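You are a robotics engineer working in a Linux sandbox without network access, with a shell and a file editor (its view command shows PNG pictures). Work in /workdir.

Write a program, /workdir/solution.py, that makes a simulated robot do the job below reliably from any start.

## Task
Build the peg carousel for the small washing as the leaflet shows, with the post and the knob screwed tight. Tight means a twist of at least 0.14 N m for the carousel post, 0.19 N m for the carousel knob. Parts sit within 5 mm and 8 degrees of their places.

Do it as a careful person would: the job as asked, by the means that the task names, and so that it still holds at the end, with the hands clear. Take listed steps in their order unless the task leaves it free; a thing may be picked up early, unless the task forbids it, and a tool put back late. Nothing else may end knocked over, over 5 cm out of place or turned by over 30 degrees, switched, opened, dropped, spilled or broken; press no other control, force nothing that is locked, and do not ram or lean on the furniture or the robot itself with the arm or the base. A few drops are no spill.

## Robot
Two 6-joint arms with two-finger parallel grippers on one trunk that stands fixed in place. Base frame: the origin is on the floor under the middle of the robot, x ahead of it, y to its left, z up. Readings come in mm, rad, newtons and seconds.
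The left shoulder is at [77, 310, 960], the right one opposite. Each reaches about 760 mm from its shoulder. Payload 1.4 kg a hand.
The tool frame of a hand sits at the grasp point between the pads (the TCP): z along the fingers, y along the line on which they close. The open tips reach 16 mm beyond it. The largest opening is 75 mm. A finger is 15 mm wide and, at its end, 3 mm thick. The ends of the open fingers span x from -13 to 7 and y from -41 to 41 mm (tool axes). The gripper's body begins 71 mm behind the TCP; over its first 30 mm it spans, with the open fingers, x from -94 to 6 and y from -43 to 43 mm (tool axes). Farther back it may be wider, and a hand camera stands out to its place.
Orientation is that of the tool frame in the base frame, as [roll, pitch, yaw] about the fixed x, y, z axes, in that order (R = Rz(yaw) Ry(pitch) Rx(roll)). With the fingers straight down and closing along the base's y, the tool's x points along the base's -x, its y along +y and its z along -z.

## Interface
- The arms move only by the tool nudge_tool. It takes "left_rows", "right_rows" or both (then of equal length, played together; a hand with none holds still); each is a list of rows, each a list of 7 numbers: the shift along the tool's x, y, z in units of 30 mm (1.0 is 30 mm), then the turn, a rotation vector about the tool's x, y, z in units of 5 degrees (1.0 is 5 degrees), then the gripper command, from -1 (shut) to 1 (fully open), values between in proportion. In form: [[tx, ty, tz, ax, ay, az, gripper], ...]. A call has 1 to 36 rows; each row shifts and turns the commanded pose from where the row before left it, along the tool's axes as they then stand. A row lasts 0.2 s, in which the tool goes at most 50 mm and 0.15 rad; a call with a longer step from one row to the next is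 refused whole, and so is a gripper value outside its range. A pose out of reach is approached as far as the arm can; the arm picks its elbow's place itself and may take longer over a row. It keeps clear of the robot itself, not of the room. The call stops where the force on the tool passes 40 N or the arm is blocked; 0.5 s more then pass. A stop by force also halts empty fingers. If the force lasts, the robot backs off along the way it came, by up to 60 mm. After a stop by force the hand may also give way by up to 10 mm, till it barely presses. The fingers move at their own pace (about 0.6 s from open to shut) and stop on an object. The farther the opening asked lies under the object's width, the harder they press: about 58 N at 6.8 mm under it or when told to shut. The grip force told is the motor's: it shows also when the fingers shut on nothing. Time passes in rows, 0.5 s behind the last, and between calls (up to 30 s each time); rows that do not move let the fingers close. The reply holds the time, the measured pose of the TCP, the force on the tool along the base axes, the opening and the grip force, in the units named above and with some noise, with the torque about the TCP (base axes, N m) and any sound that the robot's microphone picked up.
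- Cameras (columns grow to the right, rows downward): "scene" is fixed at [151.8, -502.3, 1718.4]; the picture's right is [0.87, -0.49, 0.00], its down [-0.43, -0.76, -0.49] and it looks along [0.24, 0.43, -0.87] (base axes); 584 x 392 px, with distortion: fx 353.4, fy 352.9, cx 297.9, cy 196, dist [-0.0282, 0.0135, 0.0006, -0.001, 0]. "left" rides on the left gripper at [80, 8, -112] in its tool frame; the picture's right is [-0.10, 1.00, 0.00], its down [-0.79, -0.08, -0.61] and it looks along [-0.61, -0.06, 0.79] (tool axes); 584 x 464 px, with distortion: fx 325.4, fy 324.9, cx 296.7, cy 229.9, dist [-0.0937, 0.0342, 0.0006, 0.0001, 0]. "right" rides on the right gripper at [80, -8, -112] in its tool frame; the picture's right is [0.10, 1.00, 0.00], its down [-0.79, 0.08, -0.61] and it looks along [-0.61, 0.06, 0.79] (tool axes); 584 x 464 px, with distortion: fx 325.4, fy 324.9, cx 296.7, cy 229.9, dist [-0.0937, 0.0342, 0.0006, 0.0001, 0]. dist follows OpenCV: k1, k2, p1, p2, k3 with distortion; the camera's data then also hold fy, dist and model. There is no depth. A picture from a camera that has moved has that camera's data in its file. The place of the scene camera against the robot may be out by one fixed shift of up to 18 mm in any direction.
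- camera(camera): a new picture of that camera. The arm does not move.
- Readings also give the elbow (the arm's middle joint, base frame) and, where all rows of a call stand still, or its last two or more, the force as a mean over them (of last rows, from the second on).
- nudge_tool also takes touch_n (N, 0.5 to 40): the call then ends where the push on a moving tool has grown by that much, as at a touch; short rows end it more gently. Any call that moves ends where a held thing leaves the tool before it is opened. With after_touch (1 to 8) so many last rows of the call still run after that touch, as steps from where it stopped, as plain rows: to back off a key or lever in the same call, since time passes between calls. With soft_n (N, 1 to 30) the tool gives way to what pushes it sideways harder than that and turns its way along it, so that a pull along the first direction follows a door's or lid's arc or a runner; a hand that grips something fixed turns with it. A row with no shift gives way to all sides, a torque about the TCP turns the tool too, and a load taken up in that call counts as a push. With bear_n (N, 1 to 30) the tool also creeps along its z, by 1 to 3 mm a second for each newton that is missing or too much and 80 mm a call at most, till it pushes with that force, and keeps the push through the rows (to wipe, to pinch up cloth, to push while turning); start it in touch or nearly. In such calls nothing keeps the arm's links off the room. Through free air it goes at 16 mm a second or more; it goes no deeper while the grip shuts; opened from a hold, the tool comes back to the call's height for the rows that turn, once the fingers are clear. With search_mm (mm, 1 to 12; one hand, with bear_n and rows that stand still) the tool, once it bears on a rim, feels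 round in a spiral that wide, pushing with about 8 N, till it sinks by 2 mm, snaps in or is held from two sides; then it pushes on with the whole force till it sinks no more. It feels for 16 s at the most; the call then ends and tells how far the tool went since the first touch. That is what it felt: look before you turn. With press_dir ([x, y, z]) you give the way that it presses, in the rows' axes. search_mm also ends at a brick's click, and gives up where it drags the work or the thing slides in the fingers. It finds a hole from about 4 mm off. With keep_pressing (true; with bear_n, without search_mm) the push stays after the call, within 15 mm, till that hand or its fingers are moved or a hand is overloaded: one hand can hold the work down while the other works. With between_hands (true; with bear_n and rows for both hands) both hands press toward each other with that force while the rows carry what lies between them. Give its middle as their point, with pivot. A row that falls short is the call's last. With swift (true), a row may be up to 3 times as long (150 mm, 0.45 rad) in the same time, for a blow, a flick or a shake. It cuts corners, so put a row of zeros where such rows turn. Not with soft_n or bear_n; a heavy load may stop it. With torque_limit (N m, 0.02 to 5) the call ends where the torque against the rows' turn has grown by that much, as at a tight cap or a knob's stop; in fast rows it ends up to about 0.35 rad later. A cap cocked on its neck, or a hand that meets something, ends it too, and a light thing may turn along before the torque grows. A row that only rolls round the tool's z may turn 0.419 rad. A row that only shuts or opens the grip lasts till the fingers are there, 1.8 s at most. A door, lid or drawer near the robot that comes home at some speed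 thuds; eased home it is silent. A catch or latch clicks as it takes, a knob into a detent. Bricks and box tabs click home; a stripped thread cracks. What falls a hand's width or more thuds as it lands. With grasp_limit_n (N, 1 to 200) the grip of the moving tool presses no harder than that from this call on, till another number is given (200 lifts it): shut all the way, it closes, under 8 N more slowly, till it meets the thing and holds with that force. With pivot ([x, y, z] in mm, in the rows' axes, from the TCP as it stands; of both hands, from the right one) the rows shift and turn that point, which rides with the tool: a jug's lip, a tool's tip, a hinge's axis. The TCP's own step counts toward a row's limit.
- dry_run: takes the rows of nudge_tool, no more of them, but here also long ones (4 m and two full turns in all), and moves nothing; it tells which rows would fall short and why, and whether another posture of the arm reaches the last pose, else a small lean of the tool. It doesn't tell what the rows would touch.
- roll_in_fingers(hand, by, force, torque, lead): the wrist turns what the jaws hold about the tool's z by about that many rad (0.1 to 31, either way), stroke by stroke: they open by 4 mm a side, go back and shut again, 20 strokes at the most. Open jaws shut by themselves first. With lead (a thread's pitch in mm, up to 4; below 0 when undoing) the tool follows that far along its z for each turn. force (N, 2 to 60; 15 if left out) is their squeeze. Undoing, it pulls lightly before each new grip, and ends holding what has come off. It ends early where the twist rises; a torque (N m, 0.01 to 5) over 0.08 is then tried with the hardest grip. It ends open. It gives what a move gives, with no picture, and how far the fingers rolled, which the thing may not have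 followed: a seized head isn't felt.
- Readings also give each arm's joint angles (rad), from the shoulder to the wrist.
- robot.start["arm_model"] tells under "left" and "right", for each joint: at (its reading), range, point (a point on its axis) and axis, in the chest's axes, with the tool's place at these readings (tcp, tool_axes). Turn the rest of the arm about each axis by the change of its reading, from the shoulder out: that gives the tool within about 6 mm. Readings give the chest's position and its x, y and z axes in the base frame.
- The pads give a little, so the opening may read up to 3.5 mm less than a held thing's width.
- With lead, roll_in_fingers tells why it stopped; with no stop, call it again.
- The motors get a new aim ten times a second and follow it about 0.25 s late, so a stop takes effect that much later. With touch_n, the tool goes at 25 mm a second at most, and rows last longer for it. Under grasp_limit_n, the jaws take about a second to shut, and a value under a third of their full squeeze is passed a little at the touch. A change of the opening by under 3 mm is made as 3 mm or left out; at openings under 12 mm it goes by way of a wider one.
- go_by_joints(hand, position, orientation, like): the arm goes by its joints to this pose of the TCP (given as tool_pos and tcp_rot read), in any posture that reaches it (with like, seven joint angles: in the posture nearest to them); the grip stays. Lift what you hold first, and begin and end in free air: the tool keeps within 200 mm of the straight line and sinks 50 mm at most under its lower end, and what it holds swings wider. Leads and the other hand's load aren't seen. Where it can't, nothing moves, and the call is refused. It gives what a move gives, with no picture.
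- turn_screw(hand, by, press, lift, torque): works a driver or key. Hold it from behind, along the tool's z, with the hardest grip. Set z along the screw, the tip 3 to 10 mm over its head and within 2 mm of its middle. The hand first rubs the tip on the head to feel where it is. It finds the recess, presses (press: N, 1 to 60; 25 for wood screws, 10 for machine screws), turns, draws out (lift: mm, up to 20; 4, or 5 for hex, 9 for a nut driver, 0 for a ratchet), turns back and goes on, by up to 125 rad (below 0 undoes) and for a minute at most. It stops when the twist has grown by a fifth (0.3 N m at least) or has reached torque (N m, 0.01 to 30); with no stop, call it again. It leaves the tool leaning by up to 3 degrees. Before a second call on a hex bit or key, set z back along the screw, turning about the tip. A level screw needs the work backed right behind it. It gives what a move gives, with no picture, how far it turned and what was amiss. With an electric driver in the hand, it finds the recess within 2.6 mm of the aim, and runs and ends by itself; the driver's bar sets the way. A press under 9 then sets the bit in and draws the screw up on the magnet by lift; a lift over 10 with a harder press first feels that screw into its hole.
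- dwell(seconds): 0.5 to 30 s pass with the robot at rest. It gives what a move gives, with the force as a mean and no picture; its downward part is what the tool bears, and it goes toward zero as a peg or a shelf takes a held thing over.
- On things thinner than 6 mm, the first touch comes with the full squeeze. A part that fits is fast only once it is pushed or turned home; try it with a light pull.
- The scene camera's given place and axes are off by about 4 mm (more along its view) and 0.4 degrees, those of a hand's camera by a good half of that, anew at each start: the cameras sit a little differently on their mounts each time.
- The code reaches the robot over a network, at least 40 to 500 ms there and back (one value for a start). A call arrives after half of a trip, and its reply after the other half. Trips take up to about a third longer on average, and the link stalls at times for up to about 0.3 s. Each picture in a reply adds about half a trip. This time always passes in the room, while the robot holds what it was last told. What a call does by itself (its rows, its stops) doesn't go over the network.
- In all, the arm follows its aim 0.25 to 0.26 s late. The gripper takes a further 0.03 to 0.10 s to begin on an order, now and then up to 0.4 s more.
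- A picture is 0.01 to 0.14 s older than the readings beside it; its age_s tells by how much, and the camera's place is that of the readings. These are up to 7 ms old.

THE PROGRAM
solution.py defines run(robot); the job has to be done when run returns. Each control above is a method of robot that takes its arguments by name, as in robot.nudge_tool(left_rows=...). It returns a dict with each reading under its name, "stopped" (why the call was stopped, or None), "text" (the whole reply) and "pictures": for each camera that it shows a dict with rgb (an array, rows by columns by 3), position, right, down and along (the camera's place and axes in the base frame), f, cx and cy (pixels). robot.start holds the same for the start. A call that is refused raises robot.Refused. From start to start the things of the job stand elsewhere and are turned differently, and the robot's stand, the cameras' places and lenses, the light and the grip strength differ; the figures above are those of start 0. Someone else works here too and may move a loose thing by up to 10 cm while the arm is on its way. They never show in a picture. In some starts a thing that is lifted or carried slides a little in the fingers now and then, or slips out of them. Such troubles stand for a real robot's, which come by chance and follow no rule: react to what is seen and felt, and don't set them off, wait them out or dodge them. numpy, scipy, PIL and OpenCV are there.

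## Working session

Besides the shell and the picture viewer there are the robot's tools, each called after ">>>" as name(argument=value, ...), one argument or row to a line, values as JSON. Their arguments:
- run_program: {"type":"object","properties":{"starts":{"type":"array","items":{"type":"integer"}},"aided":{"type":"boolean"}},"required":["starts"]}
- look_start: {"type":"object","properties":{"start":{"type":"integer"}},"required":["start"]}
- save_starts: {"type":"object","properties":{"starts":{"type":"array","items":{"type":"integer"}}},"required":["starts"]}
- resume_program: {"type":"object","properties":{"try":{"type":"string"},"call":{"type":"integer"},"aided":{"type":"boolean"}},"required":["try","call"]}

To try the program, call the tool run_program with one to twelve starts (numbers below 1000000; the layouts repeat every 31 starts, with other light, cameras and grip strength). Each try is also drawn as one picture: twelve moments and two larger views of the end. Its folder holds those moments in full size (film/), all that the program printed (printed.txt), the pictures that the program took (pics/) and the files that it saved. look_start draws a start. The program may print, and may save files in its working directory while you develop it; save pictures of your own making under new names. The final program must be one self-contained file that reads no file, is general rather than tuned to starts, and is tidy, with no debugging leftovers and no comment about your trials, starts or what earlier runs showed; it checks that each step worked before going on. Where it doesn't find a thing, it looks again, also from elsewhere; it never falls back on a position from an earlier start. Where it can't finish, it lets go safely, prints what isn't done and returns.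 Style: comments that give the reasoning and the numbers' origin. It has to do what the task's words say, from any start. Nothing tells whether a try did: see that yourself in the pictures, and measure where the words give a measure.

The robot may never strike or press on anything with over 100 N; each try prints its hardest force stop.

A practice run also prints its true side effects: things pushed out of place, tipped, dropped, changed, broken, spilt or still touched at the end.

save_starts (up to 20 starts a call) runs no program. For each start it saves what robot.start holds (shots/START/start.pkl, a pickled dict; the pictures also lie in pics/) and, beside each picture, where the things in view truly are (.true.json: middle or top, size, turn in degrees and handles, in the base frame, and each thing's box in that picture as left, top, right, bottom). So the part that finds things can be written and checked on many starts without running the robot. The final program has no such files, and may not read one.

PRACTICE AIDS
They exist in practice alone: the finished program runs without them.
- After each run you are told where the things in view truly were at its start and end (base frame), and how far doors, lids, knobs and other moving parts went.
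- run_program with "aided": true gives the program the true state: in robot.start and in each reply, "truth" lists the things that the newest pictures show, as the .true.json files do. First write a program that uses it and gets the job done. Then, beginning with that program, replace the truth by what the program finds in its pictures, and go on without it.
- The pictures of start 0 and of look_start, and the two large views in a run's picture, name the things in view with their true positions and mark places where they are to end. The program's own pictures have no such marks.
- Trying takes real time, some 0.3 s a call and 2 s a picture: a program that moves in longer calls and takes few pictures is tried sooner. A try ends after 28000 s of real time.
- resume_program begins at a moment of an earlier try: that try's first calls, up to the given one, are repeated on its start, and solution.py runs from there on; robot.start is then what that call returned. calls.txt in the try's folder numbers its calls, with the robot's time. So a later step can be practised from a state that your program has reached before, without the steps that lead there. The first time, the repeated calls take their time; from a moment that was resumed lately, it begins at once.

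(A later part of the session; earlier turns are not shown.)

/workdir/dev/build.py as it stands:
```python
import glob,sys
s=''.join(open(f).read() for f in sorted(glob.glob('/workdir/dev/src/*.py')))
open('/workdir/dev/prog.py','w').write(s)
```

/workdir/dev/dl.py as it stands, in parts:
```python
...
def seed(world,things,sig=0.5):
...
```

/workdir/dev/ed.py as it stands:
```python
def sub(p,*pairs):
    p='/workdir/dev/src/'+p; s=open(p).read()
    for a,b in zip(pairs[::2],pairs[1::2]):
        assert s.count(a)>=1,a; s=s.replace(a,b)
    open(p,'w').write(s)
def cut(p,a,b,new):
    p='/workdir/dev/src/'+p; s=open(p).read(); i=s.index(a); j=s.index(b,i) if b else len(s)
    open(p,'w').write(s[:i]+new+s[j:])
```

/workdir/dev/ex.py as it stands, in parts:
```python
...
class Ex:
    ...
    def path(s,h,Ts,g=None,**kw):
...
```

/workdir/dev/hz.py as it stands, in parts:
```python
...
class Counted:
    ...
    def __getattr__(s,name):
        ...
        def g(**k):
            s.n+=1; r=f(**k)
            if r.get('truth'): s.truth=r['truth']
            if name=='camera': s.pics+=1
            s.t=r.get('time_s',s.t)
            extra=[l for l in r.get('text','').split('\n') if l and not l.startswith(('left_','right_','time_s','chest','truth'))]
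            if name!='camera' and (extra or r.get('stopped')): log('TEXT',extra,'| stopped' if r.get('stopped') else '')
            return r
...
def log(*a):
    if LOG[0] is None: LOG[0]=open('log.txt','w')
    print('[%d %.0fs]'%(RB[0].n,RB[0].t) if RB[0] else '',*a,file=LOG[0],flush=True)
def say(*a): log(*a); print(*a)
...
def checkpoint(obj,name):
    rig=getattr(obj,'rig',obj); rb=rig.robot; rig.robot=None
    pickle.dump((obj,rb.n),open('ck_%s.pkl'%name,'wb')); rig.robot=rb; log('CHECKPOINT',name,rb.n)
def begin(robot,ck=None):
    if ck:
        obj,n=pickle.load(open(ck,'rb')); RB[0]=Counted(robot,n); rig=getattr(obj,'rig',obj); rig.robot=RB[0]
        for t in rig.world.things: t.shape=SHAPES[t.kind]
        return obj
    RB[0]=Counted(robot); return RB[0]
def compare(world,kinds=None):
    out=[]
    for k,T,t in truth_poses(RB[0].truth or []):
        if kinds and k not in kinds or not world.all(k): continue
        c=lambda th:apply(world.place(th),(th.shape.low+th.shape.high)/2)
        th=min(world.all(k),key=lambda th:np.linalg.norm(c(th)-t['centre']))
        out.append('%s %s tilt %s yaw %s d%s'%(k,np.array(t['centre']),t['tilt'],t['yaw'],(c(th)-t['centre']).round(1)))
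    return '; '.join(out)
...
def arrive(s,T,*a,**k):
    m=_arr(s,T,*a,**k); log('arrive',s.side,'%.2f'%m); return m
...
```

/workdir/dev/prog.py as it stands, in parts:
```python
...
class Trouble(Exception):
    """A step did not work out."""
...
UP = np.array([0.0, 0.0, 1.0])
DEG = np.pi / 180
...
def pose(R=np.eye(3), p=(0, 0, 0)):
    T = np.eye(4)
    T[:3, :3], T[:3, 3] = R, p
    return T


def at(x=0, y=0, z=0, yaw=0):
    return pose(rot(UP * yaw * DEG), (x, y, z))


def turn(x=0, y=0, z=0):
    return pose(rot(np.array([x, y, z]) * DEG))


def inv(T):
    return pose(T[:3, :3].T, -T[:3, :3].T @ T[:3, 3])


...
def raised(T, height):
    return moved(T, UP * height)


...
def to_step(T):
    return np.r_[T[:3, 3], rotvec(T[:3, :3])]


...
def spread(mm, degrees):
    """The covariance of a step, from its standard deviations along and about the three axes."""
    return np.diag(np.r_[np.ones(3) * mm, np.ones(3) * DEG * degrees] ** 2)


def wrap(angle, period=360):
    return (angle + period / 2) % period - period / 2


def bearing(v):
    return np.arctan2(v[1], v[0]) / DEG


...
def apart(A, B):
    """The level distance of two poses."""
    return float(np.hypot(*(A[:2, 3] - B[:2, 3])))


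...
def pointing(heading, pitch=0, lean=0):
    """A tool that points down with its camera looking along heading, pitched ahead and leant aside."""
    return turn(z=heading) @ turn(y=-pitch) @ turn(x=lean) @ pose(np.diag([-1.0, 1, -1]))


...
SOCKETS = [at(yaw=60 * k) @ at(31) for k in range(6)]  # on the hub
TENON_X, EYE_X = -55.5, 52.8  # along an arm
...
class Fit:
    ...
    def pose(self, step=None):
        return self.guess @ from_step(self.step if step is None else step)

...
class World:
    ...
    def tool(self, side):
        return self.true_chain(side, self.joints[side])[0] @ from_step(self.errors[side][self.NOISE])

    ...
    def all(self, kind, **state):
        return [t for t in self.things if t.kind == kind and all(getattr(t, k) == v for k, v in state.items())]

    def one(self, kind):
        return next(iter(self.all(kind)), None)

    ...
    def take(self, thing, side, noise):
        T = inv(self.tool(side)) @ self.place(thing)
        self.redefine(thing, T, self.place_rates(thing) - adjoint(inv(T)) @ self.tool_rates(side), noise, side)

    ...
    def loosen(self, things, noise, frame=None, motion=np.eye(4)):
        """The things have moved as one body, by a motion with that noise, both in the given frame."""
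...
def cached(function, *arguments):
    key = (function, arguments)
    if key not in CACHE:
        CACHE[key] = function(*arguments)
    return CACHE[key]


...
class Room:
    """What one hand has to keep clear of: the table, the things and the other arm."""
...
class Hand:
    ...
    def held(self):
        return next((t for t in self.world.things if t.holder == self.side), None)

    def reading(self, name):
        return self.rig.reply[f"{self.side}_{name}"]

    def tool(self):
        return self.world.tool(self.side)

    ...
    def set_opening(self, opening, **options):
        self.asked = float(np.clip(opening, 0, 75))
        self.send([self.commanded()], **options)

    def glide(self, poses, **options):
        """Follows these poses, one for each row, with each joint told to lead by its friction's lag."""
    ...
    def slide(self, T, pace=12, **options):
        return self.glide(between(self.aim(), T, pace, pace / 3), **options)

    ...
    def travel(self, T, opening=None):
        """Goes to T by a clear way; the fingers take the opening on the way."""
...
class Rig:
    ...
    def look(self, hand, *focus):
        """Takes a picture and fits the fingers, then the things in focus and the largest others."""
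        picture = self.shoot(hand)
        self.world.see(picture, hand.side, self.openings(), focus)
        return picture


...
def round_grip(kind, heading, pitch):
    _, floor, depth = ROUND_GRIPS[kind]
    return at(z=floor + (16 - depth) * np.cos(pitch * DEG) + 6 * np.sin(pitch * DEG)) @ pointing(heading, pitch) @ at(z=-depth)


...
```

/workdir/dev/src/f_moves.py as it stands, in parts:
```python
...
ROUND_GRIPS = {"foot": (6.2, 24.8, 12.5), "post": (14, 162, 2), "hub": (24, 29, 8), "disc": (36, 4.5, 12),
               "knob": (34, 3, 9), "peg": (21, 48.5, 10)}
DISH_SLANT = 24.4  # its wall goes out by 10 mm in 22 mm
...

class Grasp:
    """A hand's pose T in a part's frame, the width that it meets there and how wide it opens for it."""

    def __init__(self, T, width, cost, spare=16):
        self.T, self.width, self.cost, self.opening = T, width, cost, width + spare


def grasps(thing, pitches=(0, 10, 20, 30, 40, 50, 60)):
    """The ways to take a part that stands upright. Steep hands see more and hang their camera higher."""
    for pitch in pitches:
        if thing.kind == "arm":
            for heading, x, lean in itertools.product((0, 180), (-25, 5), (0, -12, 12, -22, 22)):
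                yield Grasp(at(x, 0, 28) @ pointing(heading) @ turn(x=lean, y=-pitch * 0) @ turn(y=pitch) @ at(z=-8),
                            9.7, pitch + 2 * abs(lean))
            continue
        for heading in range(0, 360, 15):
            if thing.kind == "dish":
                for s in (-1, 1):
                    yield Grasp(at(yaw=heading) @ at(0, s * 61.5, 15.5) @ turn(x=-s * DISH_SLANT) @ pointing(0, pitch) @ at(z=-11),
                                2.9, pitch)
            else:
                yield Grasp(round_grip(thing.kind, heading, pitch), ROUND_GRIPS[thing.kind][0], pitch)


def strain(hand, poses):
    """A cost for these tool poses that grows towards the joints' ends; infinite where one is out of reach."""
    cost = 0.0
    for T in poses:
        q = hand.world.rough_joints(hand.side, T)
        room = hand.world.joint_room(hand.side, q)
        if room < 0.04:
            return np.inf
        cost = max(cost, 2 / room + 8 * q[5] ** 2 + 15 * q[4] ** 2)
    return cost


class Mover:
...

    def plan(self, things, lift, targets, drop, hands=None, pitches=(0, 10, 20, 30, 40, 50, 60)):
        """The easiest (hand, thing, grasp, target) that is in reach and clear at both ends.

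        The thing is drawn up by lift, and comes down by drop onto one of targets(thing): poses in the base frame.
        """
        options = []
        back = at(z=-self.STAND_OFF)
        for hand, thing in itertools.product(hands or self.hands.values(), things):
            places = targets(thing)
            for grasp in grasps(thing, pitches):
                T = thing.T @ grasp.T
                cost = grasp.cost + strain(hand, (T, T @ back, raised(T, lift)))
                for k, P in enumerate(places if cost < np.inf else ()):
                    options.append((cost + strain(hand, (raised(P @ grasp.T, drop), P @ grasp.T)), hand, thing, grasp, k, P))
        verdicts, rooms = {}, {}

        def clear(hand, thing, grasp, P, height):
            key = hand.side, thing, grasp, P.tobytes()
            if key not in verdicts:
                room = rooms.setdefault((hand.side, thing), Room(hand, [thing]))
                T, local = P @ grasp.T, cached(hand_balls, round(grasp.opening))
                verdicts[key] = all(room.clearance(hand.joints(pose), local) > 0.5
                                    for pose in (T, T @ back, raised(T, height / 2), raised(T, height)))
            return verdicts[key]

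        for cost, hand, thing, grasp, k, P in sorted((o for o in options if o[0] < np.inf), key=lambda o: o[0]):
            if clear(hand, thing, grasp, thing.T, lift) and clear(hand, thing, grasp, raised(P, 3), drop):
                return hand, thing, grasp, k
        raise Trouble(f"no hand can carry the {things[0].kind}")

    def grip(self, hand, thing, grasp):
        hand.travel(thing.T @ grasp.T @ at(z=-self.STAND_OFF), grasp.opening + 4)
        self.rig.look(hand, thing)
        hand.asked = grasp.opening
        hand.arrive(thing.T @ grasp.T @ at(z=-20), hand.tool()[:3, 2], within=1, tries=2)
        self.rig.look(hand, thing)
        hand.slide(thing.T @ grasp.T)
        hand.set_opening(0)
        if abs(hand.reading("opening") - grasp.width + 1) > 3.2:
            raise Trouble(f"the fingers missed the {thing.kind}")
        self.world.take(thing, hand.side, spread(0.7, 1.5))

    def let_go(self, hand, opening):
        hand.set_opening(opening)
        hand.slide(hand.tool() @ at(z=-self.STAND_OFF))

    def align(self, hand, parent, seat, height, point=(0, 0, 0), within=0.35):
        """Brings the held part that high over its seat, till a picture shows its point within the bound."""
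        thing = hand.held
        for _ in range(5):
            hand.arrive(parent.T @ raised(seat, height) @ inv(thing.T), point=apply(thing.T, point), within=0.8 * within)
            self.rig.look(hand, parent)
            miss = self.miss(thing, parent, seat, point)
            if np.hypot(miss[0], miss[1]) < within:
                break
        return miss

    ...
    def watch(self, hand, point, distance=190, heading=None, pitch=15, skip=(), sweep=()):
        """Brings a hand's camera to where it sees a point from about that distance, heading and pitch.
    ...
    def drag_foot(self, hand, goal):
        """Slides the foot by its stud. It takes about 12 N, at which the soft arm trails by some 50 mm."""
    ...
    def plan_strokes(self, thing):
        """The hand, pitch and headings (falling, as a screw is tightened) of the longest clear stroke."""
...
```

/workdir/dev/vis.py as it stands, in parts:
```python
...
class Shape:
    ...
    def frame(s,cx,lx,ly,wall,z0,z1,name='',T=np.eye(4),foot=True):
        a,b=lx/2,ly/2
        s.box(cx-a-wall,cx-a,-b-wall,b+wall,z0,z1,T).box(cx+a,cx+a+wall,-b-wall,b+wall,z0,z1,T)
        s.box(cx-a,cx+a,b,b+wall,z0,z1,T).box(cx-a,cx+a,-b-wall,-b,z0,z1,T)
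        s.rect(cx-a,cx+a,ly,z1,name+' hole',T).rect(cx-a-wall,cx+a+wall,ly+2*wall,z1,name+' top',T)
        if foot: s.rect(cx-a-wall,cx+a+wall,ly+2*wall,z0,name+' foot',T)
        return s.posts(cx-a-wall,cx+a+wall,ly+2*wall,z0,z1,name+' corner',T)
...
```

>>> resume_program(
  try="014_start0",
  call=100,
  aided=true,
)

```text
start 0: the program ran to its end; ended at 318 s after 45 calls; force stops 0; side effects: carousel post is still touched; picture: runs/016_start0/film.png
truly, at the start (base frame, mm): carousel foot middle [521.0, 179.0, 771.0], turned -175.0 degrees; drip dish middle [576.0, -136.0, 772.0], turned -92.0 degrees; carousel hub middle [375.0, -236.0, 785.0], turned -92.0 degrees; carousel arm middle [357.0, 423.0, 778.0], turned -83.0 degrees; hanging peg middle [356.0, -72.0, 793.0], turned -92.0 degrees; carousel arm middle [401.0, 428.0, 778.0], turned -83.0 degrees; hanging peg middle [354.0, -134.0, 793.0], turned -92.0 degrees; carousel arm middle [445.0, 434.0, 778.0], turned -83.0 degrees; hanging peg middle [418.0, -75.0, 793.0], turned -92.0 degrees; carousel arm middle [488.0, 440.0, 778.0], turned -83.0 degrees; hanging peg middle [416.0, -137.0, 793.0], turned -92.0 degrees; carousel arm middle [532.0, 445.0, 778.0], turned -83.0 degrees; hanging peg middle [480.0, -77.0, 793.0], turned -92.0 degrees; carousel arm middle [576.0, 451.0, 778.0], turned -83.0 degrees; hanging peg middle [467.0, -166.0, 793.0], turned 86.0 degrees; clamp disc middle [489.0, -241.0, 768.0], turned -92.0 degrees
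truly, at the end (base frame, mm): carousel foot middle [400.0, 124.0, 771.0], turned -129.0 degrees; drip dish middle [400.0, 125.0, 786.0], turned -24.0 degrees; carousel hub middle [375.0, -236.0, 785.0], turned -92.0 degrees; carousel arm middle [357.0, 423.0, 778.0], turned -83.0 degrees; hanging peg middle [356.0, -72.0, 793.0], turned -92.0 degrees; carousel arm middle [401.0, 428.0, 778.0], turned -83.0 degrees; hanging peg middle [354.0, -134.0, 793.0], turned -92.0 degrees; carousel arm middle [445.0, 434.0, 778.0], turned -83.0 degrees; hanging peg middle [418.0, -75.0, 793.0], turned -92.0 degrees; carousel arm middle [488.0, 440.0, 778.0], turned -83.0 degrees; hanging peg middle [416.0, -137.0, 793.0], turned -92.0 degrees; carousel arm middle [532.0, 445.0, 778.0], turned -83.0 degrees; hanging peg middle [480.0, -77.0, 793.0], turned -92.0 degrees; carousel arm middle [576.0, 451.0, 778.0], turned -83.0 degrees; hanging peg middle [467.0, -166.0, 793.0], turned 86.0 degrees; clamp disc middle [489.0, -241.0, 768.0], turned -92.0 degrees
[-0.    0.22 -2.14]
0 [ 1.  -0.5 -0.4] turned 206 [-0.  -0.4 -2.7] [1.4, -0.9, 6.4] -0.01 0.04 None
1 [-0.3  1.3 -0.8] turned 206 [-0.1 -0.3 -3.3] [1.8, -0.5, 6.2] -0.06 0.03 None
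2 [-0.1 -0.2 -0. ] turned 206 [-0.1 -0.7 -3. ] [3.4, -1.3, 6.1] -0.05 0.06 None
3 [ 1.1  0.8 -1.6] turned 206 [-0.3 -0.5 -4. ] [1.4, -1.1, 2.3] -0.04 0.06 None
4 [ 0.5  0.4 -0.6] turned 207 [-0.5 -0.6 -3.1] [1.6, 0.5, 3.9] -0.01 0.03 None
5 [ 1.1 -0.2 -0.3] turned 206 [-0.1 -0.1 -3. ] [1.9, -1.7, 5.9] -0.06 0.03 None
6 [ 0.8  0.7 -1.3] turned 206 [-0.4 -0.2 -4. ] [2.4, 0.0, 6.0] -0.06 0.03 None
7 [ 1.7 -0.8 -0.8] turned 206 [-0.2 -0.1 -3.6] [0.1, 0.0, 4.3] -0.04 0.03 None
8 [ 1.1  0.8 -1.1] turned 36 [ 1.1 -0.8 -1.6] [2.4, -0.3, 2.7] -0.02 -0.07 stopped in row 5 (left hand): the torque grew by the amount asked; the commanded pose is now the measured one
[-0.13  0.15 -5.86]
```

```bash
cd /workdir/runs; cat 016_start0/log.txt | cut -c1-200 | grep -v look
```

```text
[101 155s] TEXT ["right joints allow a turn about the tool's z of: [0.0, -2.443]"] 
[102 155s] [-0.    0.22 -2.14]
[103 156s] TEXT ["left joints allow a turn about the tool's z of: [3.142, -1.047]"] 
[104 166s] TEXT ["left joints allow a turn about the tool's z of: [0.0, -4.189]"] 
[104 166s] 0 [ 1.  -0.5 -0.4] turned 206 [-0.  -0.4 -2.7] [1.4, -0.9, 6.4] -0.01 0.04 None
[105 167s] TEXT ["left joints allow a turn about the tool's z of: [0.0, -4.189]"] 
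[106 167s] [-0.03  0.21 -3.27] [('carousel foot', [400.0, 124.0, 771.0], -129.0)]
[107 174s] TEXT ["left joints allow a turn about the tool's z of: [3.142, -1.047]"] 
[107 174s] CHECKPOINT s0 107
[108 175s] TEXT ["left joints allow a turn about the tool's z of: [3.142, -1.047]"] 
[109 186s] TEXT ["left joints allow a turn about the tool's z of: [0.0, -4.189]"] 
[109 186s] 1 [-0.3  1.3 -0.8] turned 206 [-0.1 -0.3 -3.3] [1.8, -0.5, 6.2] -0.06 0.03 None
[110 187s] TEXT ["left joints allow a turn about the tool's z of: [0.0, -4.189]"] 
[111 187s] [-0.05  0.2  -3.86] [('carousel foot', [400.0, 124.0, 771.0], -129.0)]
[112 194s] TEXT ["left joints allow a turn about the tool's z of: [3.142, -1.047]"] 
[112 194s] CHECKPOINT s1 112
[113 195s] TEXT ["left joints allow a turn about the tool's z of: [3.142, -1.047]"] 
[114 207s] TEXT ["left joints allow a turn about the tool's z of: [0.0, -4.189]"] 
[114 207s] 2 [-0.1 -0.2 -0. ] turned 206 [-0.1 -0.7 -3. ] [3.4, -1.3, 6.1] -0.05 0.06 None
[115 208s] TEXT ["left joints allow a turn about the tool's z of: [0.0, -4.189]"] 
[116 208s] [-0.07  0.2  -4.38] [('carousel foot', [400.0, 124.0, 771.0], -129.0)]
[117 215s] TEXT ["left joints allow a turn about the tool's z of: [3.142, -1.047]"] 
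[117 215s] CHECKPOINT s2 117
[118 216s] TEXT ["left joints allow a turn about the tool's z of: [3.142, -1.047]"] 
[119 227s] TEXT ["left joints allow a turn about the tool's z of: [0.0, -4.189]"] 
[119 227s] 3 [ 1.1  0.8 -1.6] turned 206 [-0.3 -0.5 -4. ] [1.4, -1.1, 2.3] -0.04 0.06 None
[120 228s] TEXT ["left joints allow a turn about the tool's z of: [0.0, -4.189]"] 
[121 228s] [-0.08  0.19 -5.02] [('carousel foot', [400.0, 124.0, 771.0], -129.0)]
[122 236s] TEXT ["left joints allow a turn about the tool's z of: [3.142, -1.047]"] 
[122 236s] CHECKPOINT s3 122
[123 237s] TEXT ["left joints allow a turn about the tool's z of: [3.142, -1.047]"] 
[124 249s] TEXT ["left joints allow a turn about the tool's z of: [0.0, -4.189]"] 
[124 249s] 4 [ 0.5  0.4 -0.6] turned 207 [-0.5 -0.6 -3.1] [1.6, 0.5, 3.9] -0.01 0.03 None
[125 250s] TEXT ["left joints allow a turn about the tool's z of: [0.0, -4.189]"] 
[126 250s] [-0.08  0.18 -5.58] [('carousel foot', [400.0, 124.0, 771.0], -129.0)]
[127 257s] TEXT ["left joints allow a turn about the tool's z of: [3.142, -1.047]"] 
[127 257s] CHECKPOINT s4 127
[128 258s] TEXT ["left joints allow a turn about the tool's z of: [3.142, -1.047]"] 
[129 268s] TEXT ["left joints allow a turn about the tool's z of: [0.0, -4.189]"] 
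[129 268s] 5 [ 1.1 -0.2 -0.3] turned 206 [-0.1 -0.1 -3. ] [1.9, -1.7, 5.9] -0.06 0.03 None
[130 269s] TEXT ["left joints allow a turn about the tool's z of: [0.0, -4.189]"] 
[131 269s] [-0.09  0.17 -5.9 ] [('carousel foot', [400.0, 124.0, 771.0], -129.0)]
[132 276s] TEXT ["left joints allow a turn about the tool's z of: [3.142, -1.047]"] 
[132 276s] CHECKPOINT s5 132
[133 277s] TEXT ["left joints allow a turn about the tool's z of: [3.142, -1.047]"] 
[134 287s] TEXT ["left joints allow a turn about the tool's z of: [0.0, -4.189]"] 
[134 287s] 6 [ 0.8  0.7 -1.3] turned 206 [-0.4 -0.2 -4. ] [2.4, 0.0, 6.0] -0.06 0.03 None
[135 288s] TEXT ["left joints allow a turn about the tool's z of: [0.0, -4.189]"] 
[136 288s] [-0.1   0.16 -5.96] [('carousel foot', [400.0, 124.0, 771.0], -129.0)]
[137 296s] TEXT ["left joints allow a turn about the tool's z of: [3.142, -1.047]"] 
[137 296s] CHECKPOINT s6 137
[138 297s] TEXT ["left joints allow a turn about the tool's z of: [3.142, -1.047]"] 
[139 307s] TEXT ["left joints allow a turn about the tool's z of: [0.0, -4.189]"] 
[139 307s] 7 [ 1.7 -0.8 -0.8] turned 206 [-0.2 -0.1 -3.6] [0.1, 0.0, 4.3] -0.04 0.03 None
[140 308s] TEXT ["left joints allow a turn about the tool's z of: [0.0, -4.189]"] 
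[141 308s] [-0.11  0.15 -5.9 ] [('carousel foot', [400.0, 124.0, 771.0], -129.0)]
[142 316s] TEXT ["left joints allow a turn about the tool's z of: [3.142, -1.047]"] 
[142 316s] CHECKPOINT s7 142
[143 316s] TEXT ["left joints allow a turn about the tool's z of: [3.142, -1.047]"] 
[144 318s] TEXT ["left joints allow a turn about the tool's z of: [2.967, -1.222]", 'stopped in row 5 (left hand): the torque grew by the amount asked; the commanded pose is now the measured one'] | s
[144 318s] 8 [ 1.1  0.8 -1.1] turned 36 [ 1.1 -0.8 -1.6] [2.4, -0.3, 2.7] -0.02 -0.07 stopped in row 5 (left hand): the torque grew by the amount asked; the commanded pose is now the measured one
[144 318s] CHECKPOINT stop 144
[145 318s] [-0.13  0.15 -5.86]
```

```bash
cd /workdir/dev; sed -i "s/('left_','right_','time_s','chest','truth')/('left_','right_','time_s','chest','truth','left joints','right joints')/" hz.py
cat > /workdir/solution.py <<'E'
import sys; sys.path.insert(0,'/workdir/dev')
from hz import *
def run(robot):
    M=begin(robot,'/workdir/runs/016_start0/ck_stop.pkl'); W=M.world; L,R=M.hands['left'],M.hands['right']
    foot,post=W.one('foot'),W.one('post'); seat=at(z=32,yaw=15*M.k); hs=M.hs; pitch=M.pitch
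    T=lambda hd,dz=0:raised(at(*post.T[:3,3])@round_grip('post',hd,pitch),dz)
    h0=bearing(-L.tool()[:3,0])
    for k in range(1,40):
        L.glide([T(h0-2*k,-1)]*3); hd=bearing(-L.tool()[:3,0]); r=M.rig.reply
        tr=''
        if k%4==0:
            M.rig.look(R,foot,post); tr=[(t['name'][-4:],t['centre'],t['yaw']) for t in RB[0].truth if 'post' in t['name'] or 'foot' in t['name']]
        log(2*k,'%.1f'%(h0-hd),r['left_ft_torque'],r['left_contact_force'],r['left_opening'],tr)
E
```

```text
(no output)
```

>>> resume_program(
  try="016_start0",
  call=144,
  aided=true,
)

```text
start 0: the program ran to its end; ended at 369 s after 48 calls; force stops 0; side effects: carousel post is still touched; picture: runs/017_start0/film.png
truly, at the start (base frame, mm): carousel foot middle [521.0, 179.0, 771.0], turned -175.0 degrees; drip dish middle [576.0, -136.0, 772.0], turned -92.0 degrees; carousel hub middle [375.0, -236.0, 785.0], turned -92.0 degrees; carousel arm middle [357.0, 423.0, 778.0], turned -83.0 degrees; hanging peg middle [356.0, -72.0, 793.0], turned -92.0 degrees; carousel arm middle [401.0, 428.0, 778.0], turned -83.0 degrees; hanging peg middle [354.0, -134.0, 793.0], turned -92.0 degrees; carousel arm middle [445.0, 434.0, 778.0], turned -83.0 degrees; hanging peg middle [418.0, -75.0, 793.0], turned -92.0 degrees; carousel arm middle [488.0, 440.0, 778.0], turned -83.0 degrees; hanging peg middle [416.0, -137.0, 793.0], turned -92.0 degrees; carousel arm middle [532.0, 445.0, 778.0], turned -83.0 degrees; hanging peg middle [480.0, -77.0, 793.0], turned -92.0 degrees; carousel arm middle [576.0, 451.0, 778.0], turned -83.0 degrees; hanging peg middle [467.0, -166.0, 793.0], turned 86.0 degrees; clamp disc middle [489.0, -241.0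, 768.0], turned -92.0 degrees
truly, at the end (base frame, mm): carousel foot middle [404.0, 123.0, 771.0], turned -134.0 degrees; drip dish middle [404.0, 123.0, 786.0], turned -28.0 degrees; carousel hub middle [375.0, -236.0, 785.0], turned -92.0 degrees; carousel arm middle [357.0, 423.0, 778.0], turned -83.0 degrees; hanging peg middle [356.0, -72.0, 793.0], turned -92.0 degrees; carousel arm middle [401.0, 428.0, 778.0], turned -83.0 degrees; hanging peg middle [354.0, -134.0, 793.0], turned -92.0 degrees; carousel arm middle [445.0, 434.0, 778.0], turned -83.0 degrees; hanging peg middle [418.0, -75.0, 793.0], turned -92.0 degrees; carousel arm middle [488.0, 440.0, 778.0], turned -83.0 degrees; hanging peg middle [416.0, -137.0, 793.0], turned -92.0 degrees; carousel arm middle [532.0, 445.0, 778.0], turned -83.0 degrees; hanging peg middle [480.0, -77.0, 793.0], turned -92.0 degrees; carousel arm middle [576.0, 451.0, 778.0], turned -83.0 degrees; hanging peg middle [467.0, -166.0, 793.0], turned 86.0 degrees; clamp disc middle [489.0, -241.0, 768.0], turned -92.0 degrees
```

```bash
cd /workdir/runs; cat 017_start0/log.txt | cut -c1-200 | grep -v look
```

```text
[145 319s] 2 -0.0 [0.08, 0.35, 0.03] [4.6, -1.0, 1.7] 12.6 
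[146 320s] 4 1.4 [0.2, 0.38, 0.02] [-2.1, 0.3, 0.0] 12.6 
[147 322s] 6 3.9 [-0.03, -0.07, 0.08] [-3.3, 0.8, -0.7] 12.6 
[149 323s] 8 5.9 [0.11, 0.0, 0.04] [-3.0, 0.6, -0.8] 12.6 [('foot', [400.0, 124.0, 771.0], -129.0)]
[150 325s] 10 7.9 [-0.04, 0.2, 0.08] [-1.9, 1.8, -0.1] 12.6 
[151 326s] 12 9.7 [0.13, 0.1, 0.06] [-3.7, 0.8, 0.1] 12.6 
[152 327s] 14 11.7 [0.14, 0.34, 0.06] [-3.4, 0.5, 0.1] 12.6 
[154 328s] 16 14.3 [-0.02, -0.2, 0.05] [-2.3, 1.2, -0.8] 12.6 [('foot', [400.0, 124.0, 771.0], -129.0)]
[155 330s] 18 15.9 [0.07, 0.11, 0.01] [-2.6, 1.4, 0.3] 12.6 
[156 331s] 20 18.1 [-0.12, -0.16, 0.05] [-4.8, 2.4, 0.0] 12.6 
[157 332s] 22 20.0 [-0.07, -0.27, 0.05] [-4.6, 1.9, 0.0] 12.6 
[159 334s] 24 21.9 [-0.08, -0.2, 0.05] [-3.6, 2.0, 0.1] 12.6 [('foot', [400.0, 124.0, 771.0], -129.0)]
[160 335s] 26 24.1 [-0.23, -0.14, 0.06] [-1.0, 1.2, 0.6] 12.6 
[161 336s] 28 26.0 [-0.02, 0.07, 0.03] [-2.9, 2.6, 0.5] 12.6 
[162 338s] 30 27.9 [-0.07, -0.32, 0.03] [-1.1, 0.5, 0.2] 12.6 
[164 339s] 32 30.0 [0.12, 0.14, 0.03] [3.8, -1.4, 3.2] 12.6 [('foot', [400.0, 124.0, 771.0], -129.0)]
[165 340s] 34 31.5 [0.17, 0.2, 0.05] [-2.7, 0.6, 0.5] 12.6 
[166 342s] 36 34.2 [-0.12, -0.13, 0.04] [-4.3, 2.1, -0.7] 12.6 
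[167 343s] 38 36.0 [-0.08, -0.23, 0.04] [-4.6, 1.9, 0.6] 12.6 
[169 344s] 40 37.8 [0.22, 0.27, 0.05] [-0.1, -0.4, 0.8] 12.6 [('foot', [400.0, 124.0, 771.0], -129.0)]
[170 346s] 42 40.1 [-0.13, -0.1, 0.04] [-1.3, 1.6, 0.7] 12.6 
[171 347s] 44 42.1 [-0.21, -0.13, 0.02] [-3.9, 4.0, 0.6] 12.6 
[172 348s] 46 43.9 [-0.06, -0.26, 0.04] [-6.1, 1.9, 0.0] 12.6 
[174 349s] 48 46.1 [0.14, 0.28, 0.05] [5.1, -2.0, 3.8] 12.6 [('foot', [400.0, 124.0, 771.0], -129.0)]
[175 351s] 50 47.7 [-0.05, -0.26, 0.02] [-4.2, 3.0, 0.9] 12.6 
[176 352s] 52 49.8 [-0.12, -0.27, 0.03] [-2.1, 1.2, -0.2] 12.6 
[177 353s] 54 52.1 [-0.15, -0.23, 0.03] [0.1, 1.2, -0.1] 12.6 
[179 354s] 56 54.1 [0.09, 0.24, 0.06] [-2.7, 2.0, 1.1] 12.6 [('foot', [400.0, 124.0, 771.0], -129.0)]
[180 356s] 58 55.9 [0.13, 0.03, 0.04] [0.6, 0.2, 0.2] 12.6 
[181 357s] 60 58.0 [0.11, 0.34, 0.09] [4.2, -2.7, 5.2] 12.6 
[182 358s] 62 59.8 [-0.01, -0.05, 0.1] [1.2, -0.6, 1.7] 12.6 
[184 360s] 64 60.6 [-0.15, 0.03, 0.38] [3.7, -0.4, 2.7] 12.6 [('foot', [400.0, 124.0, 771.0], -129.0)]
[185 361s] 66 61.8 [-0.08, -0.01, 0.46] [0.6, -0.1, -0.4] 12.6 
[186 362s] 68 63.6 [-0.13, 0.04, 0.45] [0.9, 0.2, -0.2] 12.6 
[187 364s] 70 65.9 [-0.19, 0.06, 0.42] [5.6, -0.7, 1.6] 12.6 
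[189 365s] 72 67.6 [-0.09, 0.06, 0.45] [4.8, -1.9, 0.8] 12.6 [('foot', [401.0, 124.0, 771.0], -131.0)]
[190 366s] 74 70.3 [-0.17, 0.11, 0.4] [0.4, 1.3, -0.3] 12.6 
[191 368s] 76 72.3 [-0.21, 0.13, 0.35] [1.1, 0.5, 0.4] 12.8 
[192 369s] 78 74.4 [-0.19, 0.09, 0.37] [4.4, -1.4, 0.4] 12.8 
```

```bash
cd /workdir/runs; cat 009_start0/solution.py; cat 012_start22/solution.py | head -50; cat /workdir/dev/ov.py
```

```text
import sys; sys.path.insert(0,'/workdir/dev')
from hz import *
def run(robot):
    t0=time.time()
    rb=begin(robot); M=Mover(rb); W=M.world; seed(W,rb.truth); L,R=M.hands['left'],M.hands['right']
    for h in (L,R):
        for hd,p in ((0,0),(35 if h is R else -35,25)):
            c=W.one('arm tray' if h is L else 'peg tray').T[:3,3]
            h.travel(pose(pointing(hd,p)[:3,:3],[c[0]-120,c[1],1000 if h is R else 960])); M.rig.look(h)
    foot=W.one('foot'); hub=W.one('hub').T
    M.drag_foot(L,(hub[0,3]+15,hub[1,3]+360)); say('goal',hub[:2,3]+[15,360],compare(W,['foot']))
    L.travel(pose(pointing(0,10)[:3,:3],[280,450,950]))
    dish=W.one('dish'); seats=[at(z=20,yaw=y) for y in range(0,360,15)]
    h,_,g,k=M.plan([dish],30,lambda t:[foot.T@s for s in seats],35,[R]); say('dish',h.side,g.cost,k)
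    M.grip(h,dish,g)
    h.slide(raised(h.tool(),30)); W.loosen([dish],spread(1,3),np.eye(4)); M.rig.look(h)
    h.travel(raised(foot.T@seats[k],35)@inv(dish.T)); M.rig.look(h,foot)
    say('align',M.align(h,foot,seats[k],7,within=.8))
    h.slide(foot.T@raised(seats[k],-.5)@inv(dish.T),pace=4); M.rig.look(h,foot); say('down',M.miss(dish,foot,seats[k]))
    W.seat(dish,foot,seats[k],spread([1,1,.1],[.1,.1,.01])); M.let_go(h,g.opening); M.rig.look(h,dish,foot)
    checkpoint(M,'dish')
    post=W.one('post'); seats=[at(z=32,yaw=y) for y in range(0,360,15)]
    h,_,g,k=M.plan([post],50,lambda t:[foot.T@s for s in seats],25); say('post',h.side,g.cost,k); M.k=k; M.g=g
    M.grip(h,post,g); say(st(h))
    h.slide(raised(h.tool(),55),6); W.loosen([post],spread(.5,1.5),np.eye(4)); M.rig.look(h); say('in hand',deg(to_step(g.T@post.T)))
    h.travel(raised(foot.T@seats[k],25)@inv(post.T)); M.rig.look(h,foot)
    a=M.watch(L,foot.T[:3,3]+[0,0,55],200,heading=-90); M.rig.look(L,foot,post); say(a,M.miss(post,foot,seats[k]))
    a=M.watch(L,foot.T[:3,3]+[0,0,55],200,heading=0,skip=[a]); M.rig.look(L,foot,post); say(a,M.miss(post,foot,seats[k]))
    for i in range(4):
        h.arrive(foot.T@raised(seats[k],3)@inv(post.T),point=post.T[:3,3],tries=2); M.rig.look(L,foot,post); m=M.miss(post,foot,seats[k]); say(m,tilt_of(W.place(post)))
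        if np.hypot(*m[:2])<.5: break
    checkpoint(M,'hover')
    for z in (0,-3,-6,-10,-15):
        h.slide(foot.T@raised(seats[k],z)@inv(post.T),pace=3); M.rig.look(L,foot,post); say(z,M.miss(post,foot,seats[k]),st(h),M.rig.reply['text'][-60:] if 'sound' in M.rig.reply['text'] else '')
    checkpoint(M,'pressed'); say(time.time()-t0)
import sys; sys.path.insert(0,'/workdir/dev')
from hz import *
def run(robot):
    rb=begin(robot); M=Mover(rb); W=M.world
    for h,s in ((M.hands['left'],1),(M.hands['right'],-1)):
        base=np.array([20*s,20,62,70,0,0.]); h.run([base*DEG])
        for j,vals in ((3,(92,)),(5,(123,-123)),(4,(-92*s,))):
            for v in vals:
                q=base.copy(); q[j]=v
                st_=to_step(inv(h.command)@chain(h.side,q*DEG)[0]); d=rb.dry_run(**{h.side+'_rows':[[float(v) for v in (*st_[:3]/30,*st_[3:]/DEG/5,1)]]})['text'][:130]
                h.run([q*DEG]); print(h.side,j,v,(W.joints[h.side]/DEG).round(1),h.reading('contact_force'),h.reading('ft_torque'),d if j==3 else ''); h.run([base*DEG])
"""python ov.py RUN out cols scale ids... ; id may be N or N:x,y,w (crop in upright picture); prefix r for raw"""
from dl import *
import glob
run=glob.glob('/workdir/runs/%s*'%sys.argv[1])[0]; L=pickle.load(open(run+'/looks.pkl','rb')); ims=[]; sc=float(sys.argv[3])
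for a in sys.argv[4:]:
    raw=a[0]=='r'; a=a.lstrip('r'); i=int(a.split(':')[0]); i%=len(L); l=L[i]; f,c,d=l['lens']
    P=Picture(dict(rgb=cv2.imread(run+'/look%03d.png'%i)[...,::-1].copy(),f=f[0],fy=f[1],cx=c[0],cy=c[1],dist=d,right=[1,0,0],down=[0,1,0],along=[0,0,1],position=[0,0,0]))
    B=[] if raw else [(hand_outline(l['open'][h]),l['tools'][h]) for h in BASES]+[(SHAPES[k],T) for k,T in l['things']]
    if B: B.append((finger_edges(l['open'][l['side']]),l['tools'][l['side']]))
    if ':' in a:
        x,y,w=map(int,a.split(':')[1].split(',')); k=max(1,round(584*sc/w)); im=overlay(P,B,k); h=w*464//584
        x=min(max(x-w//2,0),584-w); y=min(max(y-h//2,0),464-h); im=im[k*y:k*(y+h),k*x:k*(x+w)]
    else: im=overlay(P,B,2)
    ims.append(cv2.resize(im,(int(584*sc),int(464*sc)),interpolation=cv2.INTER_AREA))
sheet(ims,'/workdir/v/a.png',int(sys.argv[2]),1,sys.argv[4:])
```

```bash
cd /workdir/dev; python3 - <<'E'
from ed import *
cut('f_moves.py','class Grasp:','def strain','''class Grasp:
    """A hand's pose T in a part's frame, the width that it meets there and how wide it opens for it.

    Where the hand can only get there leaning, it comes at the pose first; the pads then turn the part true.
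    """

    def __init__(self, T, width, cost, first=None):
        self.T, self.width, self.cost, self.opening = T, width, cost, width + 16
        self.first = T if first is None else first


def grasps(thing):
    """The ways to take a part. Steep hands see more and hang their camera higher."""
    if thing.kind == "arm":
        for heading, x, pitch, lean in itertools.product((0, 180), (-15, 10), range(-20, 51, 10), (0, -6, 6, -12, 12)):
            T, first = (at(x, 0, 28) @ pointing(heading, pitch) @ at(z=-8) for _ in range(2))
            yield Grasp(T, 9.7, abs(pitch) + 5 * abs(lean) + x / 5, at(z=28) @ turn(x=lean) @ at(z=-28) @ T)
        return
    for pitch, heading in itertools.product(range(0, 61, 10), range(0, 360, 15)):
        if thing.kind == "dish":
            for s in (-1, 1):
                T = at(yaw=heading) @ at(0, s * 61.5, 15.5) @ turn(x=-s * DISH_SLANT) @ pointing(0, pitch) @ at(z=-11)
                yield Grasp(T, 2.9, pitch)
        else:
            yield Grasp(round_grip(thing.kind, heading, pitch), ROUND_GRIPS[thing.kind][0], pitch)


''')
cut('f_moves.py','    def plan(self','        verdicts, rooms','''    def plan(self, things, lift, targets, drop, hands=None):
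        """The easiest (hand, thing, grasp, index of the target) that is in reach and clear at both ends.

        The thing is drawn up by lift, and comes down by drop onto one of targets: poses in the base frame.
        """
        options = []
        back = at(z=-self.STAND_OFF)
        for hand, thing in itertools.product(hands or self.hands.values(), things):
            for grasp in grasps(thing):
                T = thing.T @ grasp.first
                cost = grasp.cost + strain(hand, (T, T @ back, raised(T, lift)))
                for k, P in enumerate(targets if cost < np.inf else ()):
                    options.append((cost + strain(hand, (raised(P @ grasp.T, drop), P @ grasp.T)), hand, thing, grasp, k, P))
''')
sub('f_moves.py','room = rooms.setdefault((hand.side, thing), Room(hand, [thing]))','room = rooms.setdefault((hand.side, thing), Room(hand, [thing], other=False))',
'T, local = P @ grasp.T, cached(hand_balls, round(grasp.opening))','T, local = P @ (grasp.first if P is thing.T else grasp.T), cached(hand_balls, round(grasp.opening))')
cut('f_moves.py','    def grip(self','    def let_go','''    def grip(self, hand, thing, grasp):
        hand.travel(thing.T @ grasp.first @ at(z=-self.STAND_OFF), grasp.opening + 4)
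        self.rig.look(hand, thing)
        hand.asked = grasp.opening
        hand.arrive(thing.T @ grasp.first @ at(z=-20), hand.tool()[:3, 2], within=1, tries=2)
        self.rig.look(hand, thing)
        hand.slide(thing.T @ grasp.first)
        hand.set_opening(0)
        if abs(hand.reading("opening") - grasp.width + 1) > 3.2:
            raise Trouble(f"the fingers missed the {thing.kind}")
        thing.T = thing.T @ grasp.first @ inv(grasp.T)
        self.world.take(thing, hand.side, spread(0.7, 1.5))

''')
open('src/g_job.py','w').write('''

# ----------------------------------------------------------------------------------- the job

# For each part: how far it is drawn up to come free, how high over its seat it can be carried in, and
# how high over its seat the close fit begins.
HEIGHTS = {"dish": (30, 30, 4), "post": (55, 22, 2), "hub": (25, 72, 52), "arm": (35, 36, 22), "disc": (20, 34, 10),
           "knob": (25, 22, 2), "peg": (38, 62, 50)}
LEADS = {"arm": (TENON_X, 0, 0)}  # the point that goes in first, where that isn't the origin


class Builder(Mover):
    """The steps of the leaflet."""

    def park(self, hand):
        """Takes a hand out of the other's way, to its own side."""
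        s = 1 if hand.side == "left" else -1
        T = pose(pointing(s * 20, 10)[:3, :3], (270, s * 400, 1000))
        if apart(hand.tool(), T) > 40:
            hand.travel(T, 75)

    def seats(self, kind):
        """The part that takes this kind, and the free places on it."""
        world = self.world
        if kind == "arm":
            hub = world.one("hub")
            places = [(hub, T @ at(-TENON_X, 0, 4)) for T in SOCKETS]
        elif kind == "peg":
            places = [(arm, at(EYE_X, 0, -16, yaw)) for arm in world.all("arm") for yaw in (0, 180)]
        else:
            parent, z = {"dish": ("foot", 20), "post": ("foot", 30), "hub": ("post", 150), "disc": ("hub", 38),
                         "knob": ("post", 208)}[kind]
            places = [(world.one(parent), at(z=z, yaw=yaw)) for yaw in range(0, 360, 15)]
        return [(parent, T) for parent, T in places if all(apart(parent.T @ T, t.T) > 20 for t in world.all(kind, fitted=True))]

    def mount(self, kind):
        lift, drop, rim = HEIGHTS[kind]
        seats = self.seats(kind)
        hand, thing, grasp, k = self.plan(self.world.all(kind, fitted=False), lift, [p.T @ T for p, T in seats], drop)
        parent, seat = seats[k]
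        note(kind, hand.side, "grasp cost", grasp.cost, "seat", k)
        self.park(hand.other)
        self.grip(hand, thing, grasp)
        hand.slide(raised(hand.tool(), lift), 7)
        self.world.loosen([thing], spread(0.5, 1.5), np.eye(4))
        self.rig.look(hand)
        note("in hand", to_step(grasp.T @ thing.T) / [1, 1, 1, DEG, DEG, DEG])
        hand.travel(parent.T @ raised(seat, drop) @ inv(thing.T))
        self.rig.look(hand, parent)
        eye = hand
        if kind == "post":
            eye, heading = hand.other, None
            for _ in range(2):
                heading = self.watch(eye, parent.T[:3, 3] + 55 * UP, 200, skip=[] if heading is None else [heading])
                self.rig.look(eye, parent, thing)
        self.insert(hand, eye, parent, seat, rim)
        self.world.seat(thing, parent, seat, spread([0.5, 0.5, 0.4], [0.7, 1.5, 1.5 if kind in ("arm", "peg") else 0.01 if kind != "hub" else 2]))
        thing.fitted = True
        self.let_go(hand, grasp.opening)
        self.rig.look(hand, thing, parent)
        note("after", to_step(inv(parent.T @ seat) @ thing.T) / [1, 1, 1, DEG, DEG, DEG])

    def insert(self, hand, eye, parent, seat, rim):
        thing, point = hand.held, LEADS.get(hand.held.kind, (0, 0, 0))

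        def lower(height, pace):
            hand.slide(parent.T @ raised(seat, height) @ inv(thing.T), pace)
            self.rig.look(eye, parent, thing)
            miss = self.miss(thing, parent, seat, point)
            note("lowered to", height, miss, hand.reading("contact_force"))
            return miss[2]

        for _ in range(4):
            note("aligned", self.align(hand, eye, parent, seat, rim + 3, point))
            if rim < 6 or lower(rim - 5, 3) < rim - 2.2:
                break
            hand.slide(raised(hand.tool(), 6), 3)
        else:
            raise Trouble(f"the {thing.kind} doesn't go in")
        lower(-1.5, 5)

    def screw(self, thing):
        hand, pitch, headings = self.plan_strokes(thing)
        note("strokes", hand.side, pitch, headings[0], headings[-1])
        self.park(hand.other)
        width = ROUND_GRIPS[thing.kind][0]

        def grasp(heading):
            return at(*thing.T[:3, 3]) @ round_grip(thing.kind, heading, pitch)

        def stroke(start, end, step, **options):
            return hand.glide([grasp(h) for h in np.linspace(start, end, 2 + int(abs(end - start) / step))], **options)

        def heading():
            return start + wrap(bearing(np.cross(hand.tool()[:3, 1], UP)) - start)

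        start = headings[len(headings) // 2]
        hand.travel(raised(grasp(start), 4), 75)
        self.rig.look(hand, thing)
        hand.asked = width + 14
        hand.arrive(grasp(start), tries=2)
        turned = 0
        while turned < 8 * 360:
            stroke(heading(), headings[0], 6)
            hand.set_opening(0)
            while stroke(heading(), headings[-1], 4, torque_limit=0.2):
                for ahead in (3, 5, 7):
                    aim = heading() - 3 if ahead == 3 else aim - 2
                    hand.glide([grasp(aim)] * 4)
                    note("proof", aim - heading(), hand.reading("ft_torque"), hand.reading("contact_force"))
                    if hand.reading("ft_torque")[2] > 0.3:
                        note("tight after", turned + headings[0] - heading())
                        hand.glide([grasp(heading())] * 2)
                        hand.set_opening(75)
                        return
            turned += headings[0] - headings[-1]
            note("stroke", turned, hand.reading("ft_torque"), hand.reading("opening"))
            hand.set_opening(width + 14)
            self.world.loosen([thing], spread([0.05, 0.05, 0.5], 0.01), motion=at(z=-(headings[0] - headings[-1]) / 360 * (turned < 6 * 360)))
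            self.rig.look(hand, thing)
            note("height", thing.T[2, 3])
        raise Trouble(f"the {thing.kind} doesn't get tight")


def note(*words):
    pass
''')
sub('f_moves.py','def align(self, hand, parent, seat','def align(self, hand, eye, parent, seat','''            self.rig.look(hand, parent)
            miss = self''','''            self.rig.look(eye, parent, thing)
            miss = self''')
s=open('hz.py').read()
s+='''
def _note(*a): log(*[np.round(x,2) if isinstance(x,(np.ndarray,float)) else x for x in a])
prog.note=_note
def survey(M):
    W=M.world; seed(W,RB[0].truth)
    for h in M.hands.values():
        for hd,p in ((0,0),(35 if h.side=='right' else -35,25)):
            c=W.one('arm tray' if h.side=='left' else 'peg tray').T[:3,3]
            h.travel(pose(pointing(hd,p)[:3,:3],[c[0]-120,c[1],1000 if h.side=='right' else 960])); M.rig.look(h)
def steps(M,names):
    W=M.world
    for i,n in enumerate(names.split()):
        log('=====',n)
        try:
            if n.startswith('screw'): M.screw(W.one(n[5:]))
            else: M.mount(n.rstrip('0123456789'))
        except Exception: say(n,traceback.format_exc()[-700:]); checkpoint(M,'fail'); return
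        log(compare(W,[n.rstrip('0123456789'),'foot'])[:600]); checkpoint(M,n)
'''
open('hz.py','w').write(s)
E
python3 build.py
cat > /workdir/solution.py <<'E'
import sys; sys.path.insert(0,'/workdir/dev')
from hz import *
def run(robot):
    M=Builder(begin(robot)); W=M.world; L,R=M.hands['left'],M.hands['right']; survey(M)
    hub=W.one('hub').T
    M.drag_foot(L,(hub[0,3]+15,hub[1,3]+350)); say(compare(W,['foot']))
    steps(M,'dish post screwpost hub')
E
```

```text
(no output)
```

>>> run_program(
  starts=[0],
  aided=true,
)

```text
start 0: the program crashed; ended at 13 s after 8 calls; force stops 0; side effects: none; picture: runs/018_start0/film.png
truly, at the start (base frame, mm): carousel foot middle [521.0, 179.0, 771.0], turned -175.0 degrees; drip dish middle [576.0, -136.0, 772.0], turned -92.0 degrees; carousel hub middle [375.0, -236.0, 785.0], turned -92.0 degrees; carousel arm middle [357.0, 423.0, 778.0], turned -83.0 degrees; hanging peg middle [356.0, -72.0, 793.0], turned -92.0 degrees; carousel arm middle [401.0, 428.0, 778.0], turned -83.0 degrees; hanging peg middle [354.0, -134.0, 793.0], turned -92.0 degrees; carousel arm middle [445.0, 434.0, 778.0], turned -83.0 degrees; hanging peg middle [418.0, -75.0, 793.0], turned -92.0 degrees; carousel arm middle [488.0, 440.0, 778.0], turned -83.0 degrees; hanging peg middle [416.0, -137.0, 793.0], turned -92.0 degrees; carousel arm middle [532.0, 445.0, 778.0], turned -83.0 degrees; hanging peg middle [480.0, -77.0, 793.0], turned -92.0 degrees; carousel arm middle [576.0, 451.0, 778.0], turned -83.0 degrees; hanging peg middle [467.0, -166.0, 793.0], turned 86.0 degrees; clamp disc middle [489.0, -241.0, 768.0], turned -92.0 degrees
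truly, at the end (base frame, mm): carousel foot middle [521.0, 179.0, 771.0], turned -175.0 degrees; drip dish middle [576.0, -136.0, 772.0], turned -92.0 degrees; carousel hub middle [375.0, -236.0, 785.0], turned -92.0 degrees; carousel arm middle [357.0, 423.0, 778.0], turned -83.0 degrees; hanging peg middle [356.0, -72.0, 793.0], turned -92.0 degrees; carousel arm middle [401.0, 428.0, 778.0], turned -83.0 degrees; hanging peg middle [354.0, -134.0, 793.0], turned -92.0 degrees; carousel arm middle [445.0, 434.0, 778.0], turned -83.0 degrees; hanging peg middle [418.0, -75.0, 793.0], turned -92.0 degrees; carousel arm middle [488.0, 440.0, 778.0], turned -83.0 degrees; hanging peg middle [416.0, -137.0, 793.0], turned -92.0 degrees; carousel arm middle [532.0, 445.0, 778.0], turned -83.0 degrees; hanging peg middle [480.0, -77.0, 793.0], turned -92.0 degrees; carousel arm middle [576.0, 451.0, 778.0], turned -83.0 degrees; hanging peg middle [467.0, -166.0, 793.0], turned 86.0 degrees; clamp disc middle [489.0, -241.0, 768.0], turned -92.0 degrees
Traceback (most recent call last):
  File "solution.py", line 6, in run
    M.drag_foot(L,(hub[0,3]+15,hub[1,3]+350)); say(compare(W,['foot']))
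    ~~~~~~~~~~~^^^^^^^^^^^^^^^^^^^^^^^^^^^^^^
  File "/workdir/dev/prog.py", line 1288, in drag_foot
    _, _, grasp, _ = self.plan([foot], 5, lambda _: [goal], 5, [hand])
                     ~~~~~~~~~^^^^^^^^^^^^^^^^^^^^^^^^^^^^^^^^^^^^^^^^
  File "/workdir/dev/prog.py", line 1209, in plan
    for k, P in enumerate(targets if cost < np.inf else ()):
                ~~~~~~~~~^^^^^^^^^^^^^^^^^^^^^^^^^^^^^^^^^^
TypeError: 'function' object is not iterable
```

```bash
cd /workdir/runs; cat 018_start0/log.txt | cut -c1-200 | grep -v "look\|arrive"
```

```text
(no output)
```

```bash
cd /workdir/dev; python3 - <<'E'
from ed import *
sub('f_moves.py','5, lambda _: [goal], 5','5, [goal], 5')
E
python3 build.py
```

```text
(no output)
```

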